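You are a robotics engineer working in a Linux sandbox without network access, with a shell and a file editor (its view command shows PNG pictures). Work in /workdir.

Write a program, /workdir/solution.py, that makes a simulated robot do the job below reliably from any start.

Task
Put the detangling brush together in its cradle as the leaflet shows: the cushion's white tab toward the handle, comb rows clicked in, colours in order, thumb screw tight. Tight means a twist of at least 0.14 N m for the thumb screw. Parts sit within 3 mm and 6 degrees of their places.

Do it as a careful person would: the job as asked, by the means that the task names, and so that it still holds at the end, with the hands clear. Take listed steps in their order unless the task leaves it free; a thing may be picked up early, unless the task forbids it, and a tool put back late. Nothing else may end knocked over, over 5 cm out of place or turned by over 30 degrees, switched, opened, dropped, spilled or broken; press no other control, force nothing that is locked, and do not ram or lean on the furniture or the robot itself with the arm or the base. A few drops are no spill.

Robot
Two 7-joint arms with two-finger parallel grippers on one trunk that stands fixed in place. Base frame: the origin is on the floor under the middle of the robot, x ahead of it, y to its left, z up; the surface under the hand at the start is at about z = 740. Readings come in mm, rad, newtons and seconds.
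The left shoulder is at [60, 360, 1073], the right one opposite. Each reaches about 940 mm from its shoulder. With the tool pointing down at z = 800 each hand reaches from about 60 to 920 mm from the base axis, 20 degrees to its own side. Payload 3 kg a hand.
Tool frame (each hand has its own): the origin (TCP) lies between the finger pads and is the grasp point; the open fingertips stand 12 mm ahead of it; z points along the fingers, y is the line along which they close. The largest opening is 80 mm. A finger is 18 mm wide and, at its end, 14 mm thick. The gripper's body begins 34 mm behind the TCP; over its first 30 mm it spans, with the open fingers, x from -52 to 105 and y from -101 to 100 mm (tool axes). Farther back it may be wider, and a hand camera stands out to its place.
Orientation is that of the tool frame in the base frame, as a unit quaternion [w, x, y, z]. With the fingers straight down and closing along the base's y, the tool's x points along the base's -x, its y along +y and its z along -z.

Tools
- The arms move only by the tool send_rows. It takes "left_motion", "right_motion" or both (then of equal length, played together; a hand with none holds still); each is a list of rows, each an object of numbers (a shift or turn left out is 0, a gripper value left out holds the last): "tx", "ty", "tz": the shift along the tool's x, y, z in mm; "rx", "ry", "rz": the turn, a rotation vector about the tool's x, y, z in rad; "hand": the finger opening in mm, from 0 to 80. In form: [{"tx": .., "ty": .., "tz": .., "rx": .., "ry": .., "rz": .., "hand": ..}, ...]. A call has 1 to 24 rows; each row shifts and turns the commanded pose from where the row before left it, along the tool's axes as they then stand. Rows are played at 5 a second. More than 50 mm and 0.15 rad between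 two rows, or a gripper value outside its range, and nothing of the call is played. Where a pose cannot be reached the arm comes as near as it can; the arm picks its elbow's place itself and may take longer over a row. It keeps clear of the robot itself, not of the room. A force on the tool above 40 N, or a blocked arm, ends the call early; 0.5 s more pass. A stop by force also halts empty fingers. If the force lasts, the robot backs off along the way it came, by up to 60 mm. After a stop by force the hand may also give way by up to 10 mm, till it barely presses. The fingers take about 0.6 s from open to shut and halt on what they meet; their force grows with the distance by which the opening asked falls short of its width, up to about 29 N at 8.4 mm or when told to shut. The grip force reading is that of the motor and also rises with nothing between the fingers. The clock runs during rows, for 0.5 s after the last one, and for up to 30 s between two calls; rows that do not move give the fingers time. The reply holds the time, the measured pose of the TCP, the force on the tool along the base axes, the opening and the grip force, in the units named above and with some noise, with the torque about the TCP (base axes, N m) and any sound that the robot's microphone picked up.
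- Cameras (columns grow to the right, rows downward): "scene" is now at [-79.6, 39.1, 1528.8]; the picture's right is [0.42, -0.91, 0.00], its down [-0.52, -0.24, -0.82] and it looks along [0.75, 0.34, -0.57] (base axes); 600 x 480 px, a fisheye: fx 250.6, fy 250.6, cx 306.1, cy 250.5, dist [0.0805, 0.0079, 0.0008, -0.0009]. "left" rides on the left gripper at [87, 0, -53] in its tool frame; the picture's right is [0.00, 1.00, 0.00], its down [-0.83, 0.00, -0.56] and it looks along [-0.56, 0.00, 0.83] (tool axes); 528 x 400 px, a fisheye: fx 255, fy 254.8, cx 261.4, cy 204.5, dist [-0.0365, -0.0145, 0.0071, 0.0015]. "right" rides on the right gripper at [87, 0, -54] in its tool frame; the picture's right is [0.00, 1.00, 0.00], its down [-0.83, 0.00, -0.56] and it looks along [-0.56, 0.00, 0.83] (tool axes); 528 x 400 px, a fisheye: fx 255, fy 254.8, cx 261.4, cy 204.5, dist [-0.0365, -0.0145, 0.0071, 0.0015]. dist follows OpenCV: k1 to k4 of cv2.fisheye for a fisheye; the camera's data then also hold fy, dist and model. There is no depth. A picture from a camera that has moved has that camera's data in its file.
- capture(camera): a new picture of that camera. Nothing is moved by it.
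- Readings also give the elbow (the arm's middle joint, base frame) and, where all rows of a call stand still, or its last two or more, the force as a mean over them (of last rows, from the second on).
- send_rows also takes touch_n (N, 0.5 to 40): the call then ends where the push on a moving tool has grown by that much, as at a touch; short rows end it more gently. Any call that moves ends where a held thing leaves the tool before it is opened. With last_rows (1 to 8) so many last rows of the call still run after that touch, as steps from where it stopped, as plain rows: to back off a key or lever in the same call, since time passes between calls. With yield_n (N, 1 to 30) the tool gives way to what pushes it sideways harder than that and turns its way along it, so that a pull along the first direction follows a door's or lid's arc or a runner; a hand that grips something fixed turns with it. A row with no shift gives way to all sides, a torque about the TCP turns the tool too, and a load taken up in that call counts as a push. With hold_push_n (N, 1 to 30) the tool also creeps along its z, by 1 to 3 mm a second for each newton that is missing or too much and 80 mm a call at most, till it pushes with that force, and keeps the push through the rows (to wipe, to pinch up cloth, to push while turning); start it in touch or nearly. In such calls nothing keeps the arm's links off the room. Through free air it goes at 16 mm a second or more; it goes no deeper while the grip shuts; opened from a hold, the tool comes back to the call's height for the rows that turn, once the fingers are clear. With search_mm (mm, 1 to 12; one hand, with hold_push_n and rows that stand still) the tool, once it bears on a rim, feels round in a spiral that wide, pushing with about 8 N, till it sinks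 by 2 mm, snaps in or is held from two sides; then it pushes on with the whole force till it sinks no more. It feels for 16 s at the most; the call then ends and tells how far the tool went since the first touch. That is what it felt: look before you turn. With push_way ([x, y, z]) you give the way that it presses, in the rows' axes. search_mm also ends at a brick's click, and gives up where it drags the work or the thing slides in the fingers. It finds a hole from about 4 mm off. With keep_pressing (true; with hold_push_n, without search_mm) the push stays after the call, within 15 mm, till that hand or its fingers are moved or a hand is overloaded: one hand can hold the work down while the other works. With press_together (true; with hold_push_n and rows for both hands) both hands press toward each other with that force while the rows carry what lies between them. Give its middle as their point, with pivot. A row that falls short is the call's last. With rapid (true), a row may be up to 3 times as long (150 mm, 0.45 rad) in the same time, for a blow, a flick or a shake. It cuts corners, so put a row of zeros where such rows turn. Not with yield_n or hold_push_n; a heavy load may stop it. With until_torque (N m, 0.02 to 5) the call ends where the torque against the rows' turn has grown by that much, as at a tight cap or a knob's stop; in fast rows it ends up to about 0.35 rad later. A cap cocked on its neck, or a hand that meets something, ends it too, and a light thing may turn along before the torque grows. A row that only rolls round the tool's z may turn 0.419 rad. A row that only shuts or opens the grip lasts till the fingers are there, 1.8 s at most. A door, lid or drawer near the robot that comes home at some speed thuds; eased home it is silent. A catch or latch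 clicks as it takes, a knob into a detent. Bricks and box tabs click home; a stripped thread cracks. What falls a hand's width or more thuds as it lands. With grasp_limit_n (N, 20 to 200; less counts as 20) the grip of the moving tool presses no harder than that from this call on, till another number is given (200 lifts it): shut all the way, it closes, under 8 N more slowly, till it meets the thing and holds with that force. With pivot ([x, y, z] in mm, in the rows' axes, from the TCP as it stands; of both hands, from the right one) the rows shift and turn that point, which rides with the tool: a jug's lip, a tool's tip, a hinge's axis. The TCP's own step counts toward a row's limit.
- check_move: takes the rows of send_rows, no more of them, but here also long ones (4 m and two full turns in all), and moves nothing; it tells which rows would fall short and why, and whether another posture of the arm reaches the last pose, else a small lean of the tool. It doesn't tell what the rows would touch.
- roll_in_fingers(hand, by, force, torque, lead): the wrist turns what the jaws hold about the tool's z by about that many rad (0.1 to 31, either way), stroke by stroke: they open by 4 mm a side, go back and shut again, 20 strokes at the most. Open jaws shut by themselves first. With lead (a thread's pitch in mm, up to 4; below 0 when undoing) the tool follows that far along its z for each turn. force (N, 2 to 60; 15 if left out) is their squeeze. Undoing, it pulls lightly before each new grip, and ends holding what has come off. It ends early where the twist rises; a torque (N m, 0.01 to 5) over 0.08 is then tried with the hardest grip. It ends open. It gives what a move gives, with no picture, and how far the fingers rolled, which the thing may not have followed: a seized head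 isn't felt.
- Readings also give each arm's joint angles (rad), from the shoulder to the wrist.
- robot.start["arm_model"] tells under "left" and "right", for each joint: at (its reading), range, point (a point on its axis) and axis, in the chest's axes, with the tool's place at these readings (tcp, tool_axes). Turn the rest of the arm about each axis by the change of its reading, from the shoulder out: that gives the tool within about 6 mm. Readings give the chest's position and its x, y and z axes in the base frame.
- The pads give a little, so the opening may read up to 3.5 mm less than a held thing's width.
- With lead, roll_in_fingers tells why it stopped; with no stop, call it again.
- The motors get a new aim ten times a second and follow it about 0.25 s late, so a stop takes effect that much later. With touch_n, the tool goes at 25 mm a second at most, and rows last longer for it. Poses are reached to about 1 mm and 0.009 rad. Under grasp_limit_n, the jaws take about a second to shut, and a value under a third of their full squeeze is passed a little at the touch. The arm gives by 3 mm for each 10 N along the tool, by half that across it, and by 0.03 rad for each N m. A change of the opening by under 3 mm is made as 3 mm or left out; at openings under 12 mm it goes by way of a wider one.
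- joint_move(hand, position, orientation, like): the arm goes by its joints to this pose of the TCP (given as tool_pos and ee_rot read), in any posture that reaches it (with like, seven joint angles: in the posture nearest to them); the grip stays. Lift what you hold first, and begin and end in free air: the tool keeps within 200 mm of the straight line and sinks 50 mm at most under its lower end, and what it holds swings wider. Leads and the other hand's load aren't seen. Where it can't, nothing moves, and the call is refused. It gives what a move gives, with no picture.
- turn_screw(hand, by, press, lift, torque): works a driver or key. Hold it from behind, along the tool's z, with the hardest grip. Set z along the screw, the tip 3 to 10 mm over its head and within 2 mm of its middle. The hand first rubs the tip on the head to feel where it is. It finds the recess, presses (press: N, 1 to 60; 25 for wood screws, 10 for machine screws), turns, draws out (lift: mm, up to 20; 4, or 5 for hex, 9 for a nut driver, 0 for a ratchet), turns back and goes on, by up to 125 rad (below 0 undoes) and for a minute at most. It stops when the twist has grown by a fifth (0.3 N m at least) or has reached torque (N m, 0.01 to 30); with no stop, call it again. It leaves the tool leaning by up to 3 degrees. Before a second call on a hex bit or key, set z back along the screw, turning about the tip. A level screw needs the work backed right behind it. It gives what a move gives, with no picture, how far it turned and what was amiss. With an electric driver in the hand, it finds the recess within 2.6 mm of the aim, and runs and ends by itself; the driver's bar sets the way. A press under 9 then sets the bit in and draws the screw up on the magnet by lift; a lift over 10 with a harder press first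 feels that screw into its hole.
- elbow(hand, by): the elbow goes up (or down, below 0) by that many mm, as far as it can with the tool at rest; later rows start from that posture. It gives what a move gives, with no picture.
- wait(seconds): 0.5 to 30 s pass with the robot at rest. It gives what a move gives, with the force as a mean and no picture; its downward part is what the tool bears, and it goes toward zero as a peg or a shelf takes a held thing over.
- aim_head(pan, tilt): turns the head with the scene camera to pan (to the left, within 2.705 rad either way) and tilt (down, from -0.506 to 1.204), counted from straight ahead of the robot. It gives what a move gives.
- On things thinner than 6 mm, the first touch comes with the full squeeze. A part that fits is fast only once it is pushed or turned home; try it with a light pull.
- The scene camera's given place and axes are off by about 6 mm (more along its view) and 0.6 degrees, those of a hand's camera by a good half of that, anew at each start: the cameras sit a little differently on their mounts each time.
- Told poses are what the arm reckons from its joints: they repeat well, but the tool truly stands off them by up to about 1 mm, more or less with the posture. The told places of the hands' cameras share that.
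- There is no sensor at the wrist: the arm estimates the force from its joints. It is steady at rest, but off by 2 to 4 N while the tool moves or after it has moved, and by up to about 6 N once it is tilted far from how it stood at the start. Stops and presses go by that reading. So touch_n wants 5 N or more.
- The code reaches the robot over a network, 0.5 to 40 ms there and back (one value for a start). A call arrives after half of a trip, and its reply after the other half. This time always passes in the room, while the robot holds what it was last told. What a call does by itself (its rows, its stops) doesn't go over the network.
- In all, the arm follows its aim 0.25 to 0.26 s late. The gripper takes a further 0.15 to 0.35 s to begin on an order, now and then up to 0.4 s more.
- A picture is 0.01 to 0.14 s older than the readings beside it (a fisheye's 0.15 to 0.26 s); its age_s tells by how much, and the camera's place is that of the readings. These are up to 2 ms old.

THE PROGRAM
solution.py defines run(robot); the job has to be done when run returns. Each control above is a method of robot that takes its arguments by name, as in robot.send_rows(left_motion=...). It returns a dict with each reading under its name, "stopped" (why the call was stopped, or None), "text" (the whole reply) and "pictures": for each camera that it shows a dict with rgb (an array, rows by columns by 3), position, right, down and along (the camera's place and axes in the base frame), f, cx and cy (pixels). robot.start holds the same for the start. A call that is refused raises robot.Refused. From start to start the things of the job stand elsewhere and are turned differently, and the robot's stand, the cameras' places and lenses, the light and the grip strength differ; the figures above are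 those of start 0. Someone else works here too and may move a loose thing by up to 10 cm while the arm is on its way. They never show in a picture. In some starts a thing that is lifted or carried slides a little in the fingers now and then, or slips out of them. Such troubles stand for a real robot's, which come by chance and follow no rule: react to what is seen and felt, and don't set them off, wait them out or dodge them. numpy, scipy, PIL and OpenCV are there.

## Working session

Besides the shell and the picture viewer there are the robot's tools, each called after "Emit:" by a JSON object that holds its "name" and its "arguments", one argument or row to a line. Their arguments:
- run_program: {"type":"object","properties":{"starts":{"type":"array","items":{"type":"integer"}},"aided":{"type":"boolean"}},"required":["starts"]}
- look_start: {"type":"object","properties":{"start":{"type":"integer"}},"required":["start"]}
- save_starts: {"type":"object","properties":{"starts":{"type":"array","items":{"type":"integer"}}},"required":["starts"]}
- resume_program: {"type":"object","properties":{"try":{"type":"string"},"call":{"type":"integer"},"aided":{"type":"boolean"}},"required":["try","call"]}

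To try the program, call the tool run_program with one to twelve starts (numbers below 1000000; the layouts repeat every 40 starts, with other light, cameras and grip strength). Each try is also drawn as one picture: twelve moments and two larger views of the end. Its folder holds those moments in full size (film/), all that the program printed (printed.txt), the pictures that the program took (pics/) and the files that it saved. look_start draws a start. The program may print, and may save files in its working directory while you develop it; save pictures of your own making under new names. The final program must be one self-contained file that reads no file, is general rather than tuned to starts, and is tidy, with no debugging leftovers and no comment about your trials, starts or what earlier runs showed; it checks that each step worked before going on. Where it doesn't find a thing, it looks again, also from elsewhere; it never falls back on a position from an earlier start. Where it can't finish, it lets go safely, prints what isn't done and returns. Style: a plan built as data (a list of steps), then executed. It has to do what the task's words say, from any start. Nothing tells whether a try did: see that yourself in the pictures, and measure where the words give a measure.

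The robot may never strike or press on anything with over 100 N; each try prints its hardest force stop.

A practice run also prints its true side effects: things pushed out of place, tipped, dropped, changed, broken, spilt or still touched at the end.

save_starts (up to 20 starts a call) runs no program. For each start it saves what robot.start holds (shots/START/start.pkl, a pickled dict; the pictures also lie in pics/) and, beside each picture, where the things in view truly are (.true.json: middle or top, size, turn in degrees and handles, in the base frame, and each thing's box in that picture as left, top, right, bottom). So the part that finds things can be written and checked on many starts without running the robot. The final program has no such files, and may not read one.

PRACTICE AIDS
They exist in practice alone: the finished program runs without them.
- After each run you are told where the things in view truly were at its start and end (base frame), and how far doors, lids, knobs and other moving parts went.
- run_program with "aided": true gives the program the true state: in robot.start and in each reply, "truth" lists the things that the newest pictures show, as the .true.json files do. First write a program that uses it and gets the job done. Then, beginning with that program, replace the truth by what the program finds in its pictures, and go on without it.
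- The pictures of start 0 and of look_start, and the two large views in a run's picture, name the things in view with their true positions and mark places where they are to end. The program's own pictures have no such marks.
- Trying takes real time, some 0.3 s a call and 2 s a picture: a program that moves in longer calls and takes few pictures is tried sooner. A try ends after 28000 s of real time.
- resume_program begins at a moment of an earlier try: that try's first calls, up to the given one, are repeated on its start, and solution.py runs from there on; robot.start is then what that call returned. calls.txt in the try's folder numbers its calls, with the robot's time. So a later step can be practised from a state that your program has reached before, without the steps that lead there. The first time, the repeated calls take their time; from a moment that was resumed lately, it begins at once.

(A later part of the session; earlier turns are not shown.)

```bash
cd /workdir; cp runs/006_start0/log.pkl dev/geo0.pkl; cat > dev/show.py <<'E'
import sys,pickle,cv2,numpy as np
L=pickle.load(open(sys.argv[1],'rb')); idx=[int(a) for a in sys.argv[4].split(',')]
cols=int(sys.argv[2]); sc=float(sys.argv[3])
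crop=[int(a) for a in sys.argv[5].split(',')] if len(sys.argv)>5 else [0,0,528,400]
ims=[]
for i in idx:
    im=L[i]['pic']['rgb'][crop[1]:crop[3],crop[0]:crop[2],::-1]
    im=cv2.resize(im,None,fx=sc,fy=sc,interpolation=cv2.INTER_CUBIC); cv2.putText(im,f"{i} {L[i]['tag']}",(3,14),0,0.5,(0,0,255),1); ims.append(im)
while len(ims)%cols: ims.append(ims[0]*0)
cv2.imwrite('pics/m.png',np.vstack([np.hstack(ims[i:i+cols]) for i in range(0,len(ims),cols)]))
E
python3 dev/show.py dev/geo0.pkl 3 1.7 12,13,14,15,17,20,26,27,29 110,50,430,300
```

```text
(no output)
```

View /workdir/pics/m.png

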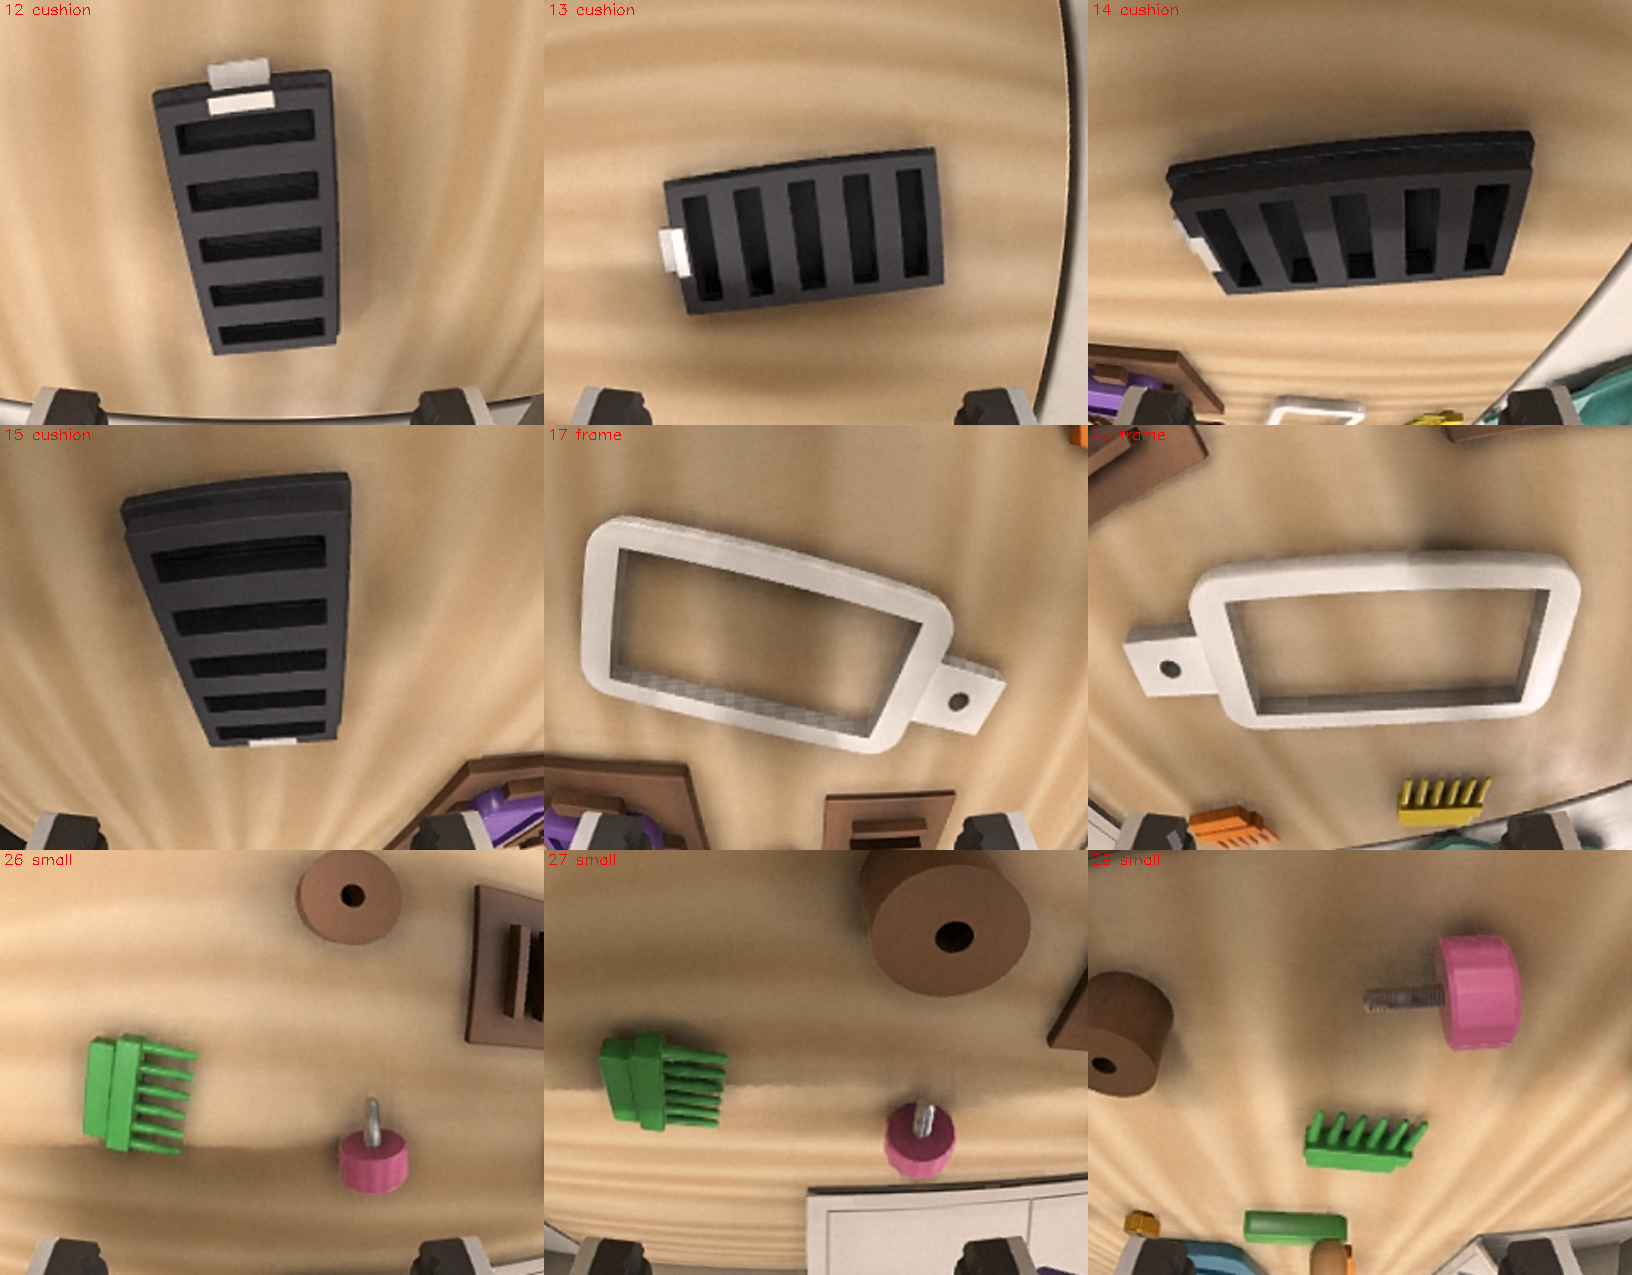

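```bash
cd /workdir; mkdir -p dev/src; cat > dev/src/a_head.py <<'E'
"""Assemble the detangling brush in its cradle with two arms and their hand cameras.

Lengths are in mm and angles in rad unless a name says degrees. A pose is a 4x4 matrix.
"""
import cv2
import numpy as np
from scipy import ndimage
from scipy.spatial.transform import Rotation

# ---------------------------------------------------------------- poses

UP = np.array([0.0, 0.0, 1.0])


def turn(axis, degrees):
    """Rotation matrix about a named axis."""
    return Rotation.from_euler(axis, degrees, degrees=True).as_matrix()


def pose(position=(0, 0, 0), rotation=None):
    matrix = np.eye(4)
    matrix[:3, 3] = position
    if rotation is not None:
        matrix[:3, :3] = rotation
    return matrix


def inverse(matrix):
    return pose(-matrix[:3, :3].T @ matrix[:3, 3], matrix[:3, :3].T)


def apply(matrix, points):
    return np.asarray(points, float) @ matrix[:3, :3].T + matrix[:3, 3]


def small_pose(step):
    """Pose from three shifts and a rotation vector."""
    return pose(step[:3], Rotation.from_rotvec(step[3:6]).as_matrix())


def shifted(matrix, shift):
    return pose(matrix[:3, 3] + shift, matrix[:3, :3])


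def nudged(matrix, step):
    """The pose shifted, and turned about its own origin, along the base axes."""
    return pose(matrix[:3, 3] + step[:3], Rotation.from_rotvec(step[3:6]).as_matrix() @ matrix[:3, :3])


def gap(a, b):
    """Distance and angle in degrees between two poses."""
    angle = Rotation.from_matrix(a[:3, :3].T @ b[:3, :3]).magnitude()
    return float(np.linalg.norm(a[:3, 3] - b[:3, 3])), float(np.degrees(angle))


def unit(vectors):
    return vectors / np.maximum(np.linalg.norm(vectors, axis=-1, keepdims=True), 1e-9)


def heading(vector):
    """Direction of a vector in the table's plane, in degrees."""
    return float(np.degrees(np.arctan2(vector[1], vector[0])))


def wrap(degrees):
    return (degrees + 180.0) % 360.0 - 180.0

E
cat > dev/cam0.py <<'E'
import numpy as np, cv2
def proj(p,P):
    R=np.array([p['right'],p['down'],p['along']]); Q=(P-np.array(p['position']))@R.T
    r=np.hypot(Q[...,0],Q[...,1]); th=np.arctan2(r,Q[...,2]); k=p['dist']
    td=th*(1+k[0]*th**2+k[1]*th**4+k[2]*th**6+k[3]*th**8)
    return np.stack([p['cx']+p['f']*td*Q[...,0]/np.maximum(r,1e-9),p['cy']+p['fy']*td*Q[...,1]/np.maximum(r,1e-9)],-1)
def ortho(p,c,yaw,w,h,s):
    a=np.radians(yaw); ex=np.array([np.cos(a),np.sin(a),0]); ey=np.array([-np.sin(a),np.cos(a),0])
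    X,Y=np.meshgrid((np.arange(w*s)+.5)/s-w/2,h/2-(np.arange(h*s)+.5)/s)
    uv=proj(p,np.array(c)+X[...,None]*ex+Y[...,None]*ey).astype(np.float32)
    return cv2.remap(np.ascontiguousarray(p['rgb'][...,::-1]),uv[...,0],uv[...,1],cv2.INTER_CUBIC)
def grid(im,w,h,s,step=10):
    for x in range(-int(w/2/step)*step,w//2+1,step):
        u=int((x+w/2)*s); cv2.line(im,(u,0),(u,8),(0,0,0),1); cv2.putText(im,str(x),(u-8,20),0,0.35,(0,0,0),1)
        for y in range(-int(h/2/step)*step,h//2+1,step):
            v=int((h/2-y)*s); cv2.circle(im,(u,v),1,(0,255,0),-1)
    for y in range(-int(h/2/step)*step,h//2+1,step):
        v=int((h/2-y)*s); cv2.putText(im,str(y),(2,v+4),0,0.35,(0,0,0),1)
    return im
E
cat > /tmp/o.py <<'E'
import sys; sys.path.insert(0,'dev')
from cam0 import *; import pickle
L=pickle.load(open('dev/geo0.pkl','rb'))
a=grid(ortho(L[1]['pic'],[591,-88,760],-90,260,110,6),260,110,6)
b=grid(ortho(L[21]['pic'],[715,-108,744],-90,260,70,6),260,70,6)
cv2.imwrite('pics/m.png',np.vstack([a,b]))
E
python3 /tmp/o.py; python3 dev/show.py dev/geo0.pkl 2 2 2,5,9,11 60,20,470,300; cp pics/m.png pics/m2.png; python3 /tmp/o.py
```

```text
(no output)
```

View /workdir/pics/m.png

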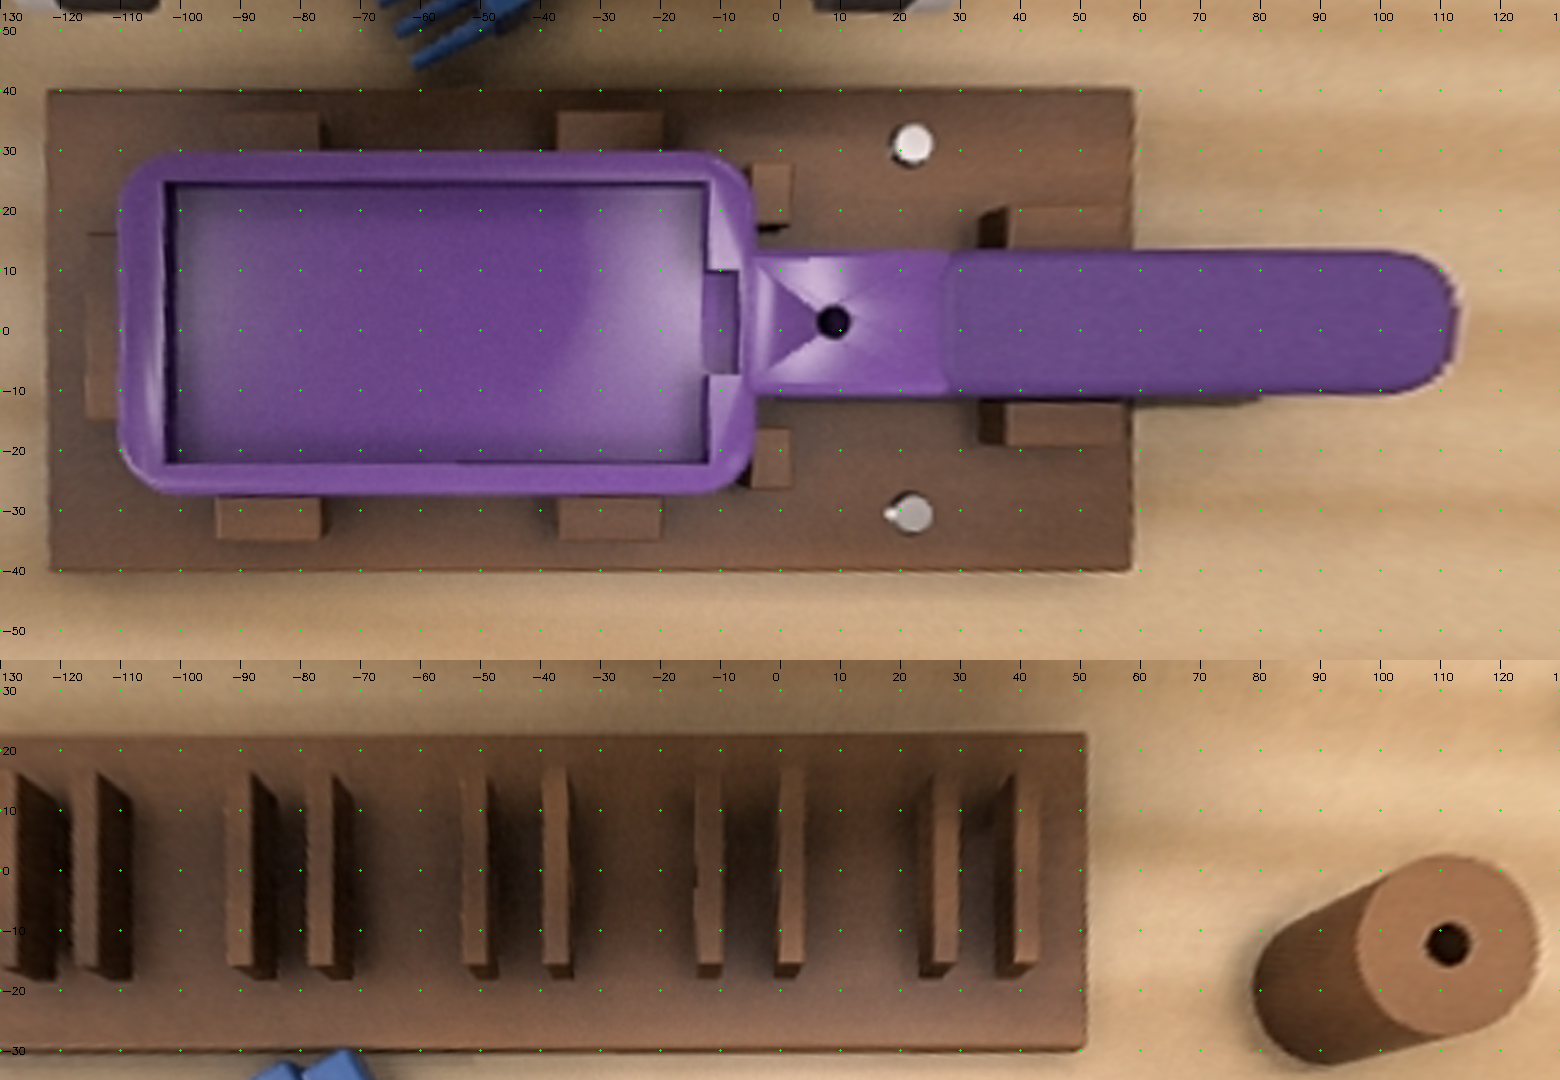

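View /workdir/pics/m2.png

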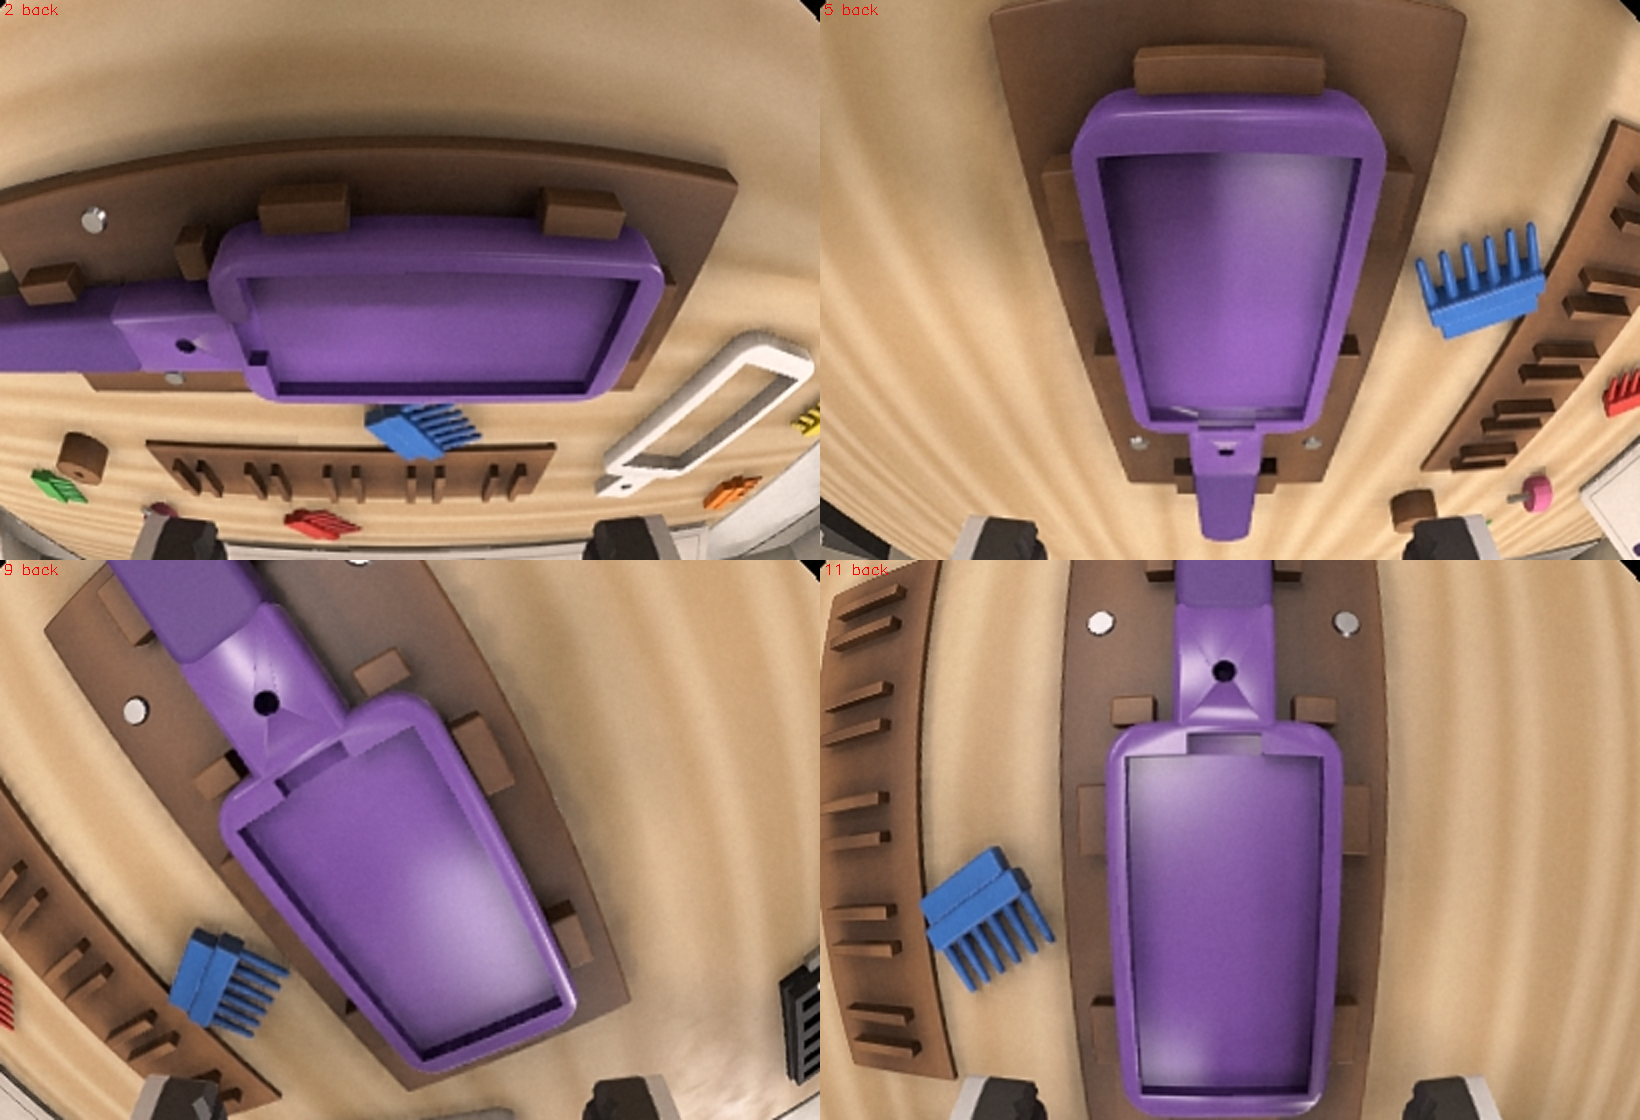

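```bash
cd /workdir; cat > dev/src/b_shapes.py <<'E'

# ---------------------------------------------------------------- shapes

class Block:
    """A prism along z whose section is a rounded rectangle; `cut` makes it a hollow."""

    def __init__(self, centre, size, heights, radius=0.0, tone=None, cut=False, taper=1.0):
        self.centre = np.array(centre, float)
        self.half = np.array(size, float) / 2
        self.low, self.high = heights
        self.radius, self.tone, self.cut, self.taper = radius, tone, cut, taper

    def scale(self, z):
        return 1 + (self.taper - 1) * np.clip((z - self.low) / (self.high - self.low), 0, 1)

    def distance(self, points):
        """Signed distance of points from the block, below zero inside."""
        scale = self.scale(points[..., 2]) if self.taper != 1 else 1.0
        radius = self.radius * scale
        x = np.abs(points[..., 0] - self.centre[0]) - self.half[0] * scale + radius
        y = np.abs(points[..., 1] - self.centre[1]) - self.half[1] * scale + radius
        side = np.hypot(np.maximum(x, 0), np.maximum(y, 0)) + np.minimum(np.maximum(x, y), 0) - radius
        ends = np.maximum(self.low - points[..., 2], points[..., 2] - self.high)
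        return np.hypot(np.maximum(side, 0), np.maximum(ends, 0)) + np.minimum(np.maximum(side, ends), 0)

    def outline(self, spacing):
        """Points round the section, from its middle, and their outward normals."""
        core = self.half - self.radius
        points, normals = [], []
        for quarter, (sx, sy) in enumerate([(1, 1), (-1, 1), (-1, -1), (1, -1)]):
            corner = core * (sx, sy)
            count = max(3, round(self.radius * 1.57 / spacing)) if self.radius else 0
            for angle in (quarter + (np.arange(count) + 0.5) / max(count, 1)) * np.pi / 2:
                normals.append((np.cos(angle), np.sin(angle)))
                points.append(corner + self.radius * np.array(normals[-1]))
            following = core * (-sy, sx)
            count = round(np.linalg.norm(following - corner) / spacing)
            angle = (quarter + 1) * np.pi / 2
            for share in (np.arange(count) + 0.5) / max(count, 1):
                normals.append((np.cos(angle), np.sin(angle)))
                points.append(corner + share * (following - corner) + self.radius * np.array(normals[-1]))
        return np.array(points), np.array(normals)

    def place(self, section, z):
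        """3D points from section points and heights."""
        z = np.broadcast_to(z, len(section)).astype(float)
        return np.column_stack([self.centre + section * self.scale(z)[:, None], z])

    def levels(self, spacing):
        count = max(2, round((self.high - self.low) / spacing))
        return self.low + (np.arange(count) + 0.5) / count * (self.high - self.low)

    def creases(self, spacing):
        """Points on the block's sharp edges with the normals of the two faces that meet there."""
        section, normals = self.outline(spacing)
        normals = np.column_stack([normals, np.zeros(len(normals))])
        found = [(self.place(section, z), normals, np.tile(UP * way, (len(section), 1)))
                 for z, way in ((self.low, -1), (self.high, 1))]
        if not self.radius:
            z = self.levels(spacing)
            for sx in (-1, 1):
                for sy in (-1, 1):
                    found.append((self.place(np.tile(self.half * (sx, sy), (len(z), 1)), z),
                                  np.tile([sx, 0.0, 0.0], (len(z), 1)), np.tile([0.0, sy, 0.0], (len(z), 1))))
        return [np.concatenate(column) for column in zip(*found)]

    def flanks(self, eye, spacing):
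        """Points where the line of sight from `eye` grazes the rounded sides, with their normals."""
        sight = eye[:2] - self.centre
        reach = np.linalg.norm(sight)
        if reach < 2 * self.half.max():
            return np.zeros((0, 3)), np.zeros((0, 3))
        z = self.levels(spacing)
        points, normals = [], []
        for way in (-1, 1):
            across = way * np.array([-sight[1], sight[0]]) / reach
            corner = np.sign(across) * (self.half - self.radius)
            toward = sight - corner
            angle = np.arctan2(toward[1], toward[0]) + way * np.arccos(self.radius / np.linalg.norm(toward))
            normal = np.array([np.cos(angle), np.sin(angle)])
            points.append(self.place(np.tile(corner + self.radius * normal, (len(z), 1)), z))
            normals.append(np.tile([*normal, 0.0], (len(z), 1)))
        return np.concatenate(points), np.concatenate(normals)


class Shape:
    """Blocks added and cut in order, with the sharp edges that a camera can see on them."""

    def __init__(self, blocks, spacing=2.0):
        self.blocks, self.spacing = blocks, spacing
        self.solids = [block for block in blocks if not block.cut]
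        self.corners = [np.vstack([block.place(section, z) for z in (block.low, block.high)])
                        for block in self.solids for section in [self.hull(block)]]
        self.box = np.array([np.vstack(self.corners).min(0), np.vstack(self.corners).max(0)])
        columns = []
        for index, block in enumerate(blocks):
            points, first, second = block.creases(spacing)
            quadrants = np.stack([self.distance(points + 0.2 * (a * first + b * second)) < 0
                                  for a, b in ((-1, -1), (1, -1), (-1, 1), (1, 1))], 1)
            convex = quadrants.sum(1) == 1
            signs = np.array([(1, 1), (-1, 1), (1, -1), (-1, -1)])[quadrants.argmax(1)]
            columns.append((points[convex], (first * signs[:, :1])[convex],
                            (second * signs[:, 1:])[convex], np.full(convex.sum(), index)))
        self.points, self.first, self.second, self.owner = [np.concatenate(c) for c in zip(*columns)]

    @staticmethod
    def hull(block):
        if block.radius:
            angles = np.radians(np.arange(11.25, 360, 22.5))
            ring = np.column_stack([np.cos(angles), np.sin(angles)])
            return np.sign(ring) * (block.half - block.radius) + block.radius * ring
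        return block.half * [(1, 1), (-1, 1), (-1, -1), (1, -1)]

    def distance(self, points):
        result = np.full(points.shape[:-1], 1e3)
        for block in self.blocks:
            own = block.distance(points)
            result = np.maximum(result, -own) if block.cut else np.minimum(result, own)
        return result

    def blocks_rays(self, starts, ways, near=0.6, far=140.0):
        """Which rays run into the shape between `near` and `far`."""
        with np.errstate(divide='ignore', invalid='ignore'):
            cuts = (self.box[:, None, :] - starts) / ways
        travel = np.maximum(np.nanmax(cuts.min(0), 1), near)
        leave = np.minimum(np.nanmin(cuts.max(0), 1), far)
        hit = np.zeros(len(starts), bool)
        active = np.flatnonzero(travel < leave)
        while len(active):
            free = self.distance(starts[active] + travel[active, None] * ways[active])
            hit[active[free < -0.02]] = True
            travel[active] += np.maximum(free, 0.7)
            active = active[~hit[active] & (travel[active] < leave[active])]
        return hit

    def visible_edges(self, eye):
        """Edge points seen from `eye`: points, tangents, outward ways, block numbers, and which are outline."""
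        sight = unit(eye - self.points)
        facing = np.stack([(normals * sight).sum(1) for normals in (self.first, self.second)], 1)
        keep = facing.max(1) > 0.05
        columns = [(self.points[keep], np.cross(self.first, self.second)[keep],
                    (self.first + self.second)[keep], self.owner[keep], facing.min(1)[keep] < 0)]
        for index, block in enumerate(self.blocks):
            if block.radius and not block.cut:
                points, normals = block.flanks(eye, self.spacing)
                columns.append((points, np.tile(UP, (len(points), 1)), normals,
                                np.full(len(points), index), np.ones(len(points), bool)))
        points, tangents, outward, owner, rim = [np.concatenate(c) for c in zip(*columns)]
        sight = unit(eye - points)
        across = unit(np.cross(sight, tangents))
        across *= np.where((across * outward).sum(1) < 0, -1, 1)[:, None]
        seen = ~self.blocks_rays(points + 0.15 * unit(outward), sight)
        seen &= np.abs((sight * tangents).sum(1)) < 0.95
        points, tangents, across, owner, rim, sight = (
            column[seen] for column in (points, tangents, across, owner, rim, sight))
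        rim[rim] = ~self.blocks_rays(points[rim] + 0.8 * across[rim], -sight[rim], near=-20.0)
        return points, tangents, across, owner, rim

E
cat > /tmp/col.py <<'E'
import sys; sys.path.insert(0,'dev')
from cam0 import *; import pickle, json
rows=[]
for s in range(40):
    d=pickle.load(open(f'shots/{s}/start.pkl','rb'))
    T={}
    for c in ['scene','right','left']:
        for t in json.load(open(f'shots/{s}/pics/000_{c}.true.json'))['things']: T[t['name']]=t
    b=np.array(T['brush back']['centre'])
    for c in ['right','left']:
        im=ortho(d['pictures'][c],[b[0]+30,b[1]+20,744],-90,640,480,1)
        rows.append(im) if c==('left' if s%2 else 'right') else None
cv2.imwrite('pics/m.png',cv2.resize(np.vstack([np.hstack(rows[i:i+5]) for i in range(0,20,5)]),None,fx=.55,fy=.55,interpolation=cv2.INTER_AREA))
E
python3 /tmp/col.py
```

```text
(no output)
```

View /workdir/pics/m.png

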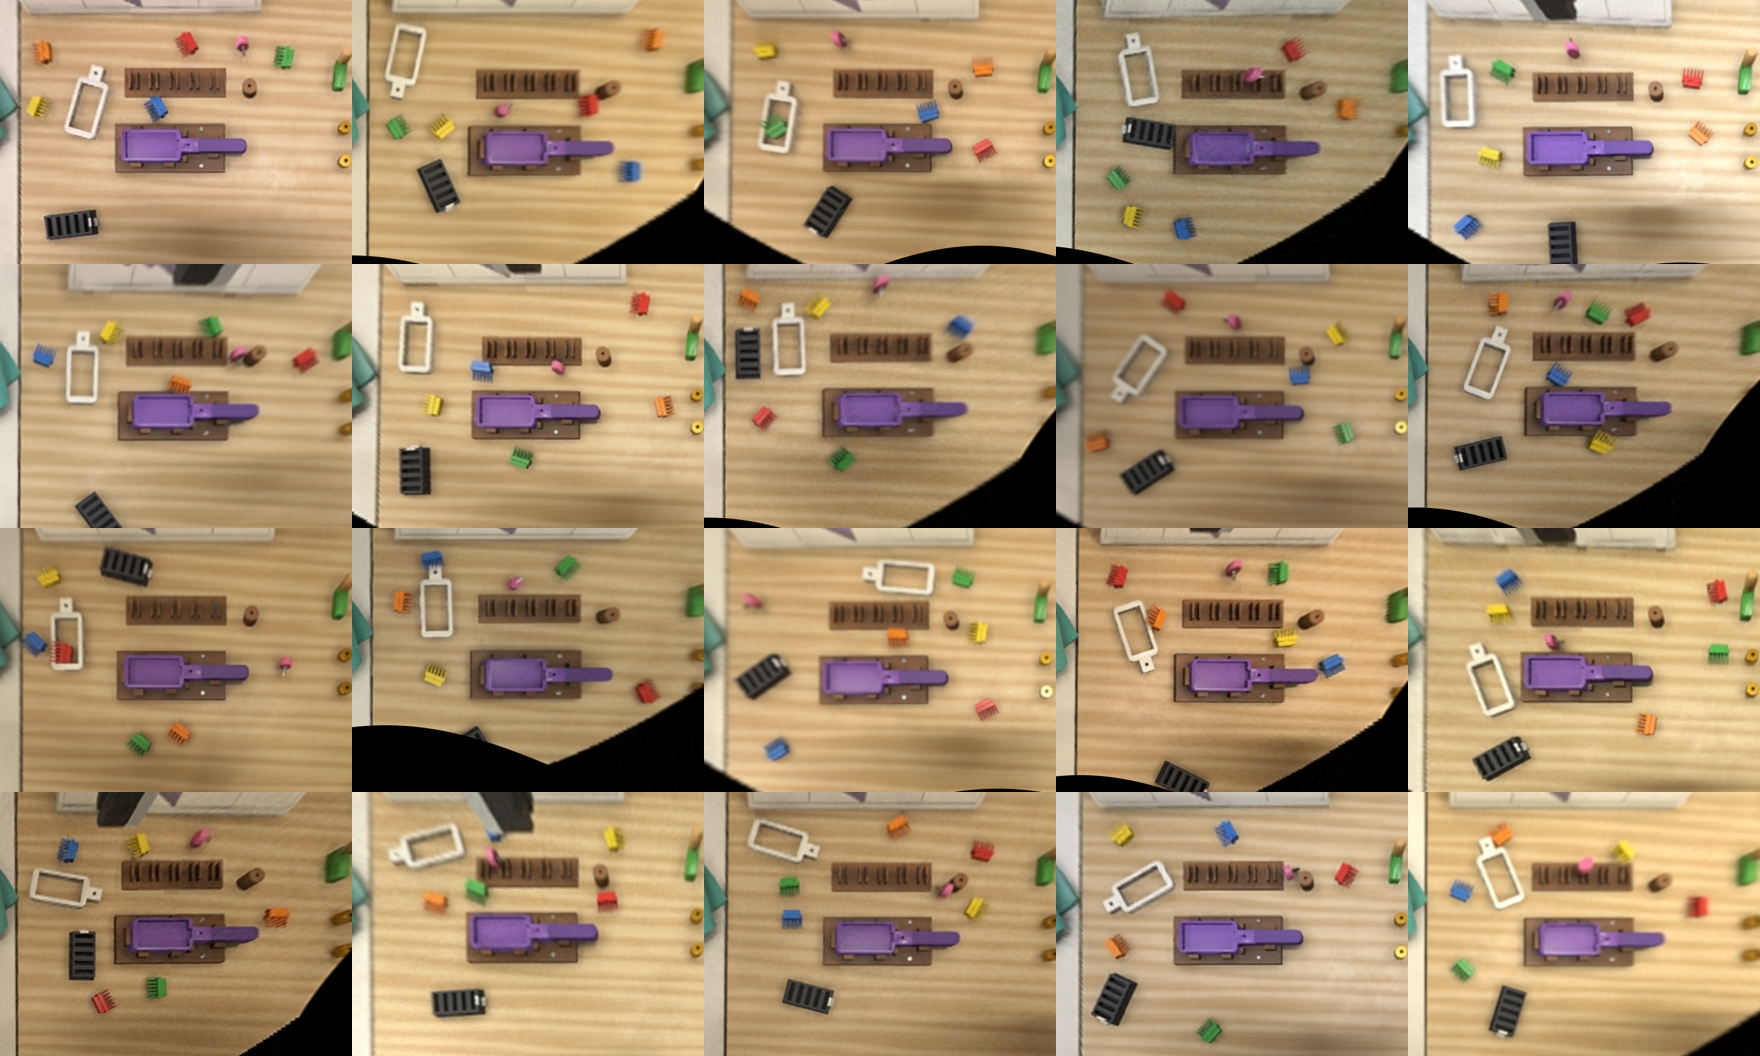

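```bash
cd /workdir; cat > /tmp/col.py <<'E'
import sys; sys.path.insert(0,'dev')
from cam0 import *; import pickle, json
S={}
tabs=[]
for s in range(40):
    d=pickle.load(open(f'shots/{s}/start.pkl','rb'))
    T={}
    for c in ['scene','right','left']:
        for t in json.load(open(f'shots/{s}/pics/000_{c}.true.json'))['things']: T[t['name']]=t
    b=np.array(T['brush back']['centre'])
    for c in ['right','left']:
        p=d['pictures'][c]
        im=ortho(p,[b[0]+30,b[1]+20,744],-90,500,400,1)[...,::-1].reshape(-1,3).astype(float)
        im=im[im.sum(1)>60]
        tab=np.median(im,0); tabs.append(tab)
        seen={t['name'] for t in json.load(open(f'shots/{s}/pics/000_{c}.true.json'))['things'] if 'box' in t}
        for n,t in T.items():
            if n not in seen or not any(k in n for k in('row','screw','brush')): continue
            cen=np.array(t['centre'],float)
            if np.hypot(*(cen-p['position'])[:2])>300: continue
            w={'brush frame':70,'brush back':30,'brush cushion':24}.get(n,16)
            im=ortho(p,cen+[0,0,3],0,w,w,1)[...,::-1].reshape(-1,3).astype(float)
            lc=np.log(im+8)-np.log(tab+8); ch=lc-lc.mean(1,keepdims=True)
            k=np.argsort(-np.linalg.norm(ch,axis=1))[:len(im)//4]
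            if 'frame' in n: k=np.argsort(-im[:,2])[:len(im)//10]
            S.setdefault(n,[]).append((np.median(im[k],0),tab))
tabs=np.array(tabs); print('table',np.percentile(tabs,[0,50,100],axis=0).round())
lt=np.log(tabs); print('table log r/g,b/g',np.percentile(lt[:,0]-lt[:,1],[0,50,100]).round(2),np.percentile(lt[:,2]-lt[:,1],[0,50,100]).round(2))
ref=np.median(tabs,0)
for n,v in S.items():
    c=np.array([a*ref/t for a,t in v])
    hsv=cv2.cvtColor((c/255).astype(np.float32)[None],cv2.COLOR_RGB2HSV)[0]
    h=hsv[:,0]; h=np.where(h>300,h-360,h)
    print(n,len(v),np.median(c,0).round(),'H',np.percentile(h,[0,5,50,95,100]).round(),'S',np.percentile(hsv[:,1],[0,5,50,95,100]).round(2),'V',np.percentile(hsv[:,2],[0,50,100]).round(2))
print(cv2.cvtColor((ref/255).astype(np.float32)[None,None],cv2.COLOR_RGB2HSV))
E
python3 /tmp/col.py
```

```text
table [[151. 119.  83.]
 [188. 156. 112.]
 [234. 200. 153.]]
table log r/g,b/g [0.08 0.18 0.24] [-0.41 -0.32 -0.18]
blue comb row 29 [ 61. 102. 154.] H [212. 212. 215. 219. 219.] S [0.36 0.45 0.6  0.68 0.68] V [0.33 0.61 0.71]
brush back 46 [114.  79. 135.] H [272. 274. 278. 281. 282.] S [0.38 0.38 0.43 0.47 0.48] V [0.33 0.53 0.59]
brush cushion 46 [48. 47. 46.] H [-53. -24.  31. 231. 297.] S [0.   0.   0.05 0.08 0.09] V [0.   0.19 0.29]
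brush frame 26 [233. 221. 200.] H [35. 36. 38. 54. 55.] S [0.1  0.11 0.14 0.18 0.18] V [0.82 0.91 1.11]
orange comb row 21 [200. 110.  40.] H [23. 24. 25. 28. 29.] S [0.68 0.69 0.81 0.86 0.88] V [0.53 0.78 0.95]
yellow comb row 24 [200. 171.  41.] H [44. 44. 47. 50. 51.] S [0.58 0.75 0.8  0.92 0.98] V [0.3  0.78 0.96]
green comb row 34 [ 72. 127.  60.] H [105. 107. 112. 115. 116.] S [0.39 0.42 0.55 0.63 0.71] V [0.29 0.5  0.66]
red comb row 24 [151.  53.  42.] H [3. 4. 5. 8. 9.] S [0.63 0.67 0.75 0.78 0.8 ] V [0.49 0.59 0.85]
thumb screw 15 [205. 114. 131.] H [-18. -17. -14.  -4.   8.] S [0.39 0.41 0.47 0.52 0.54] V [0.45 0.8  0.92]
[[[34.3421      0.40318295  0.7392157 ]]]
```

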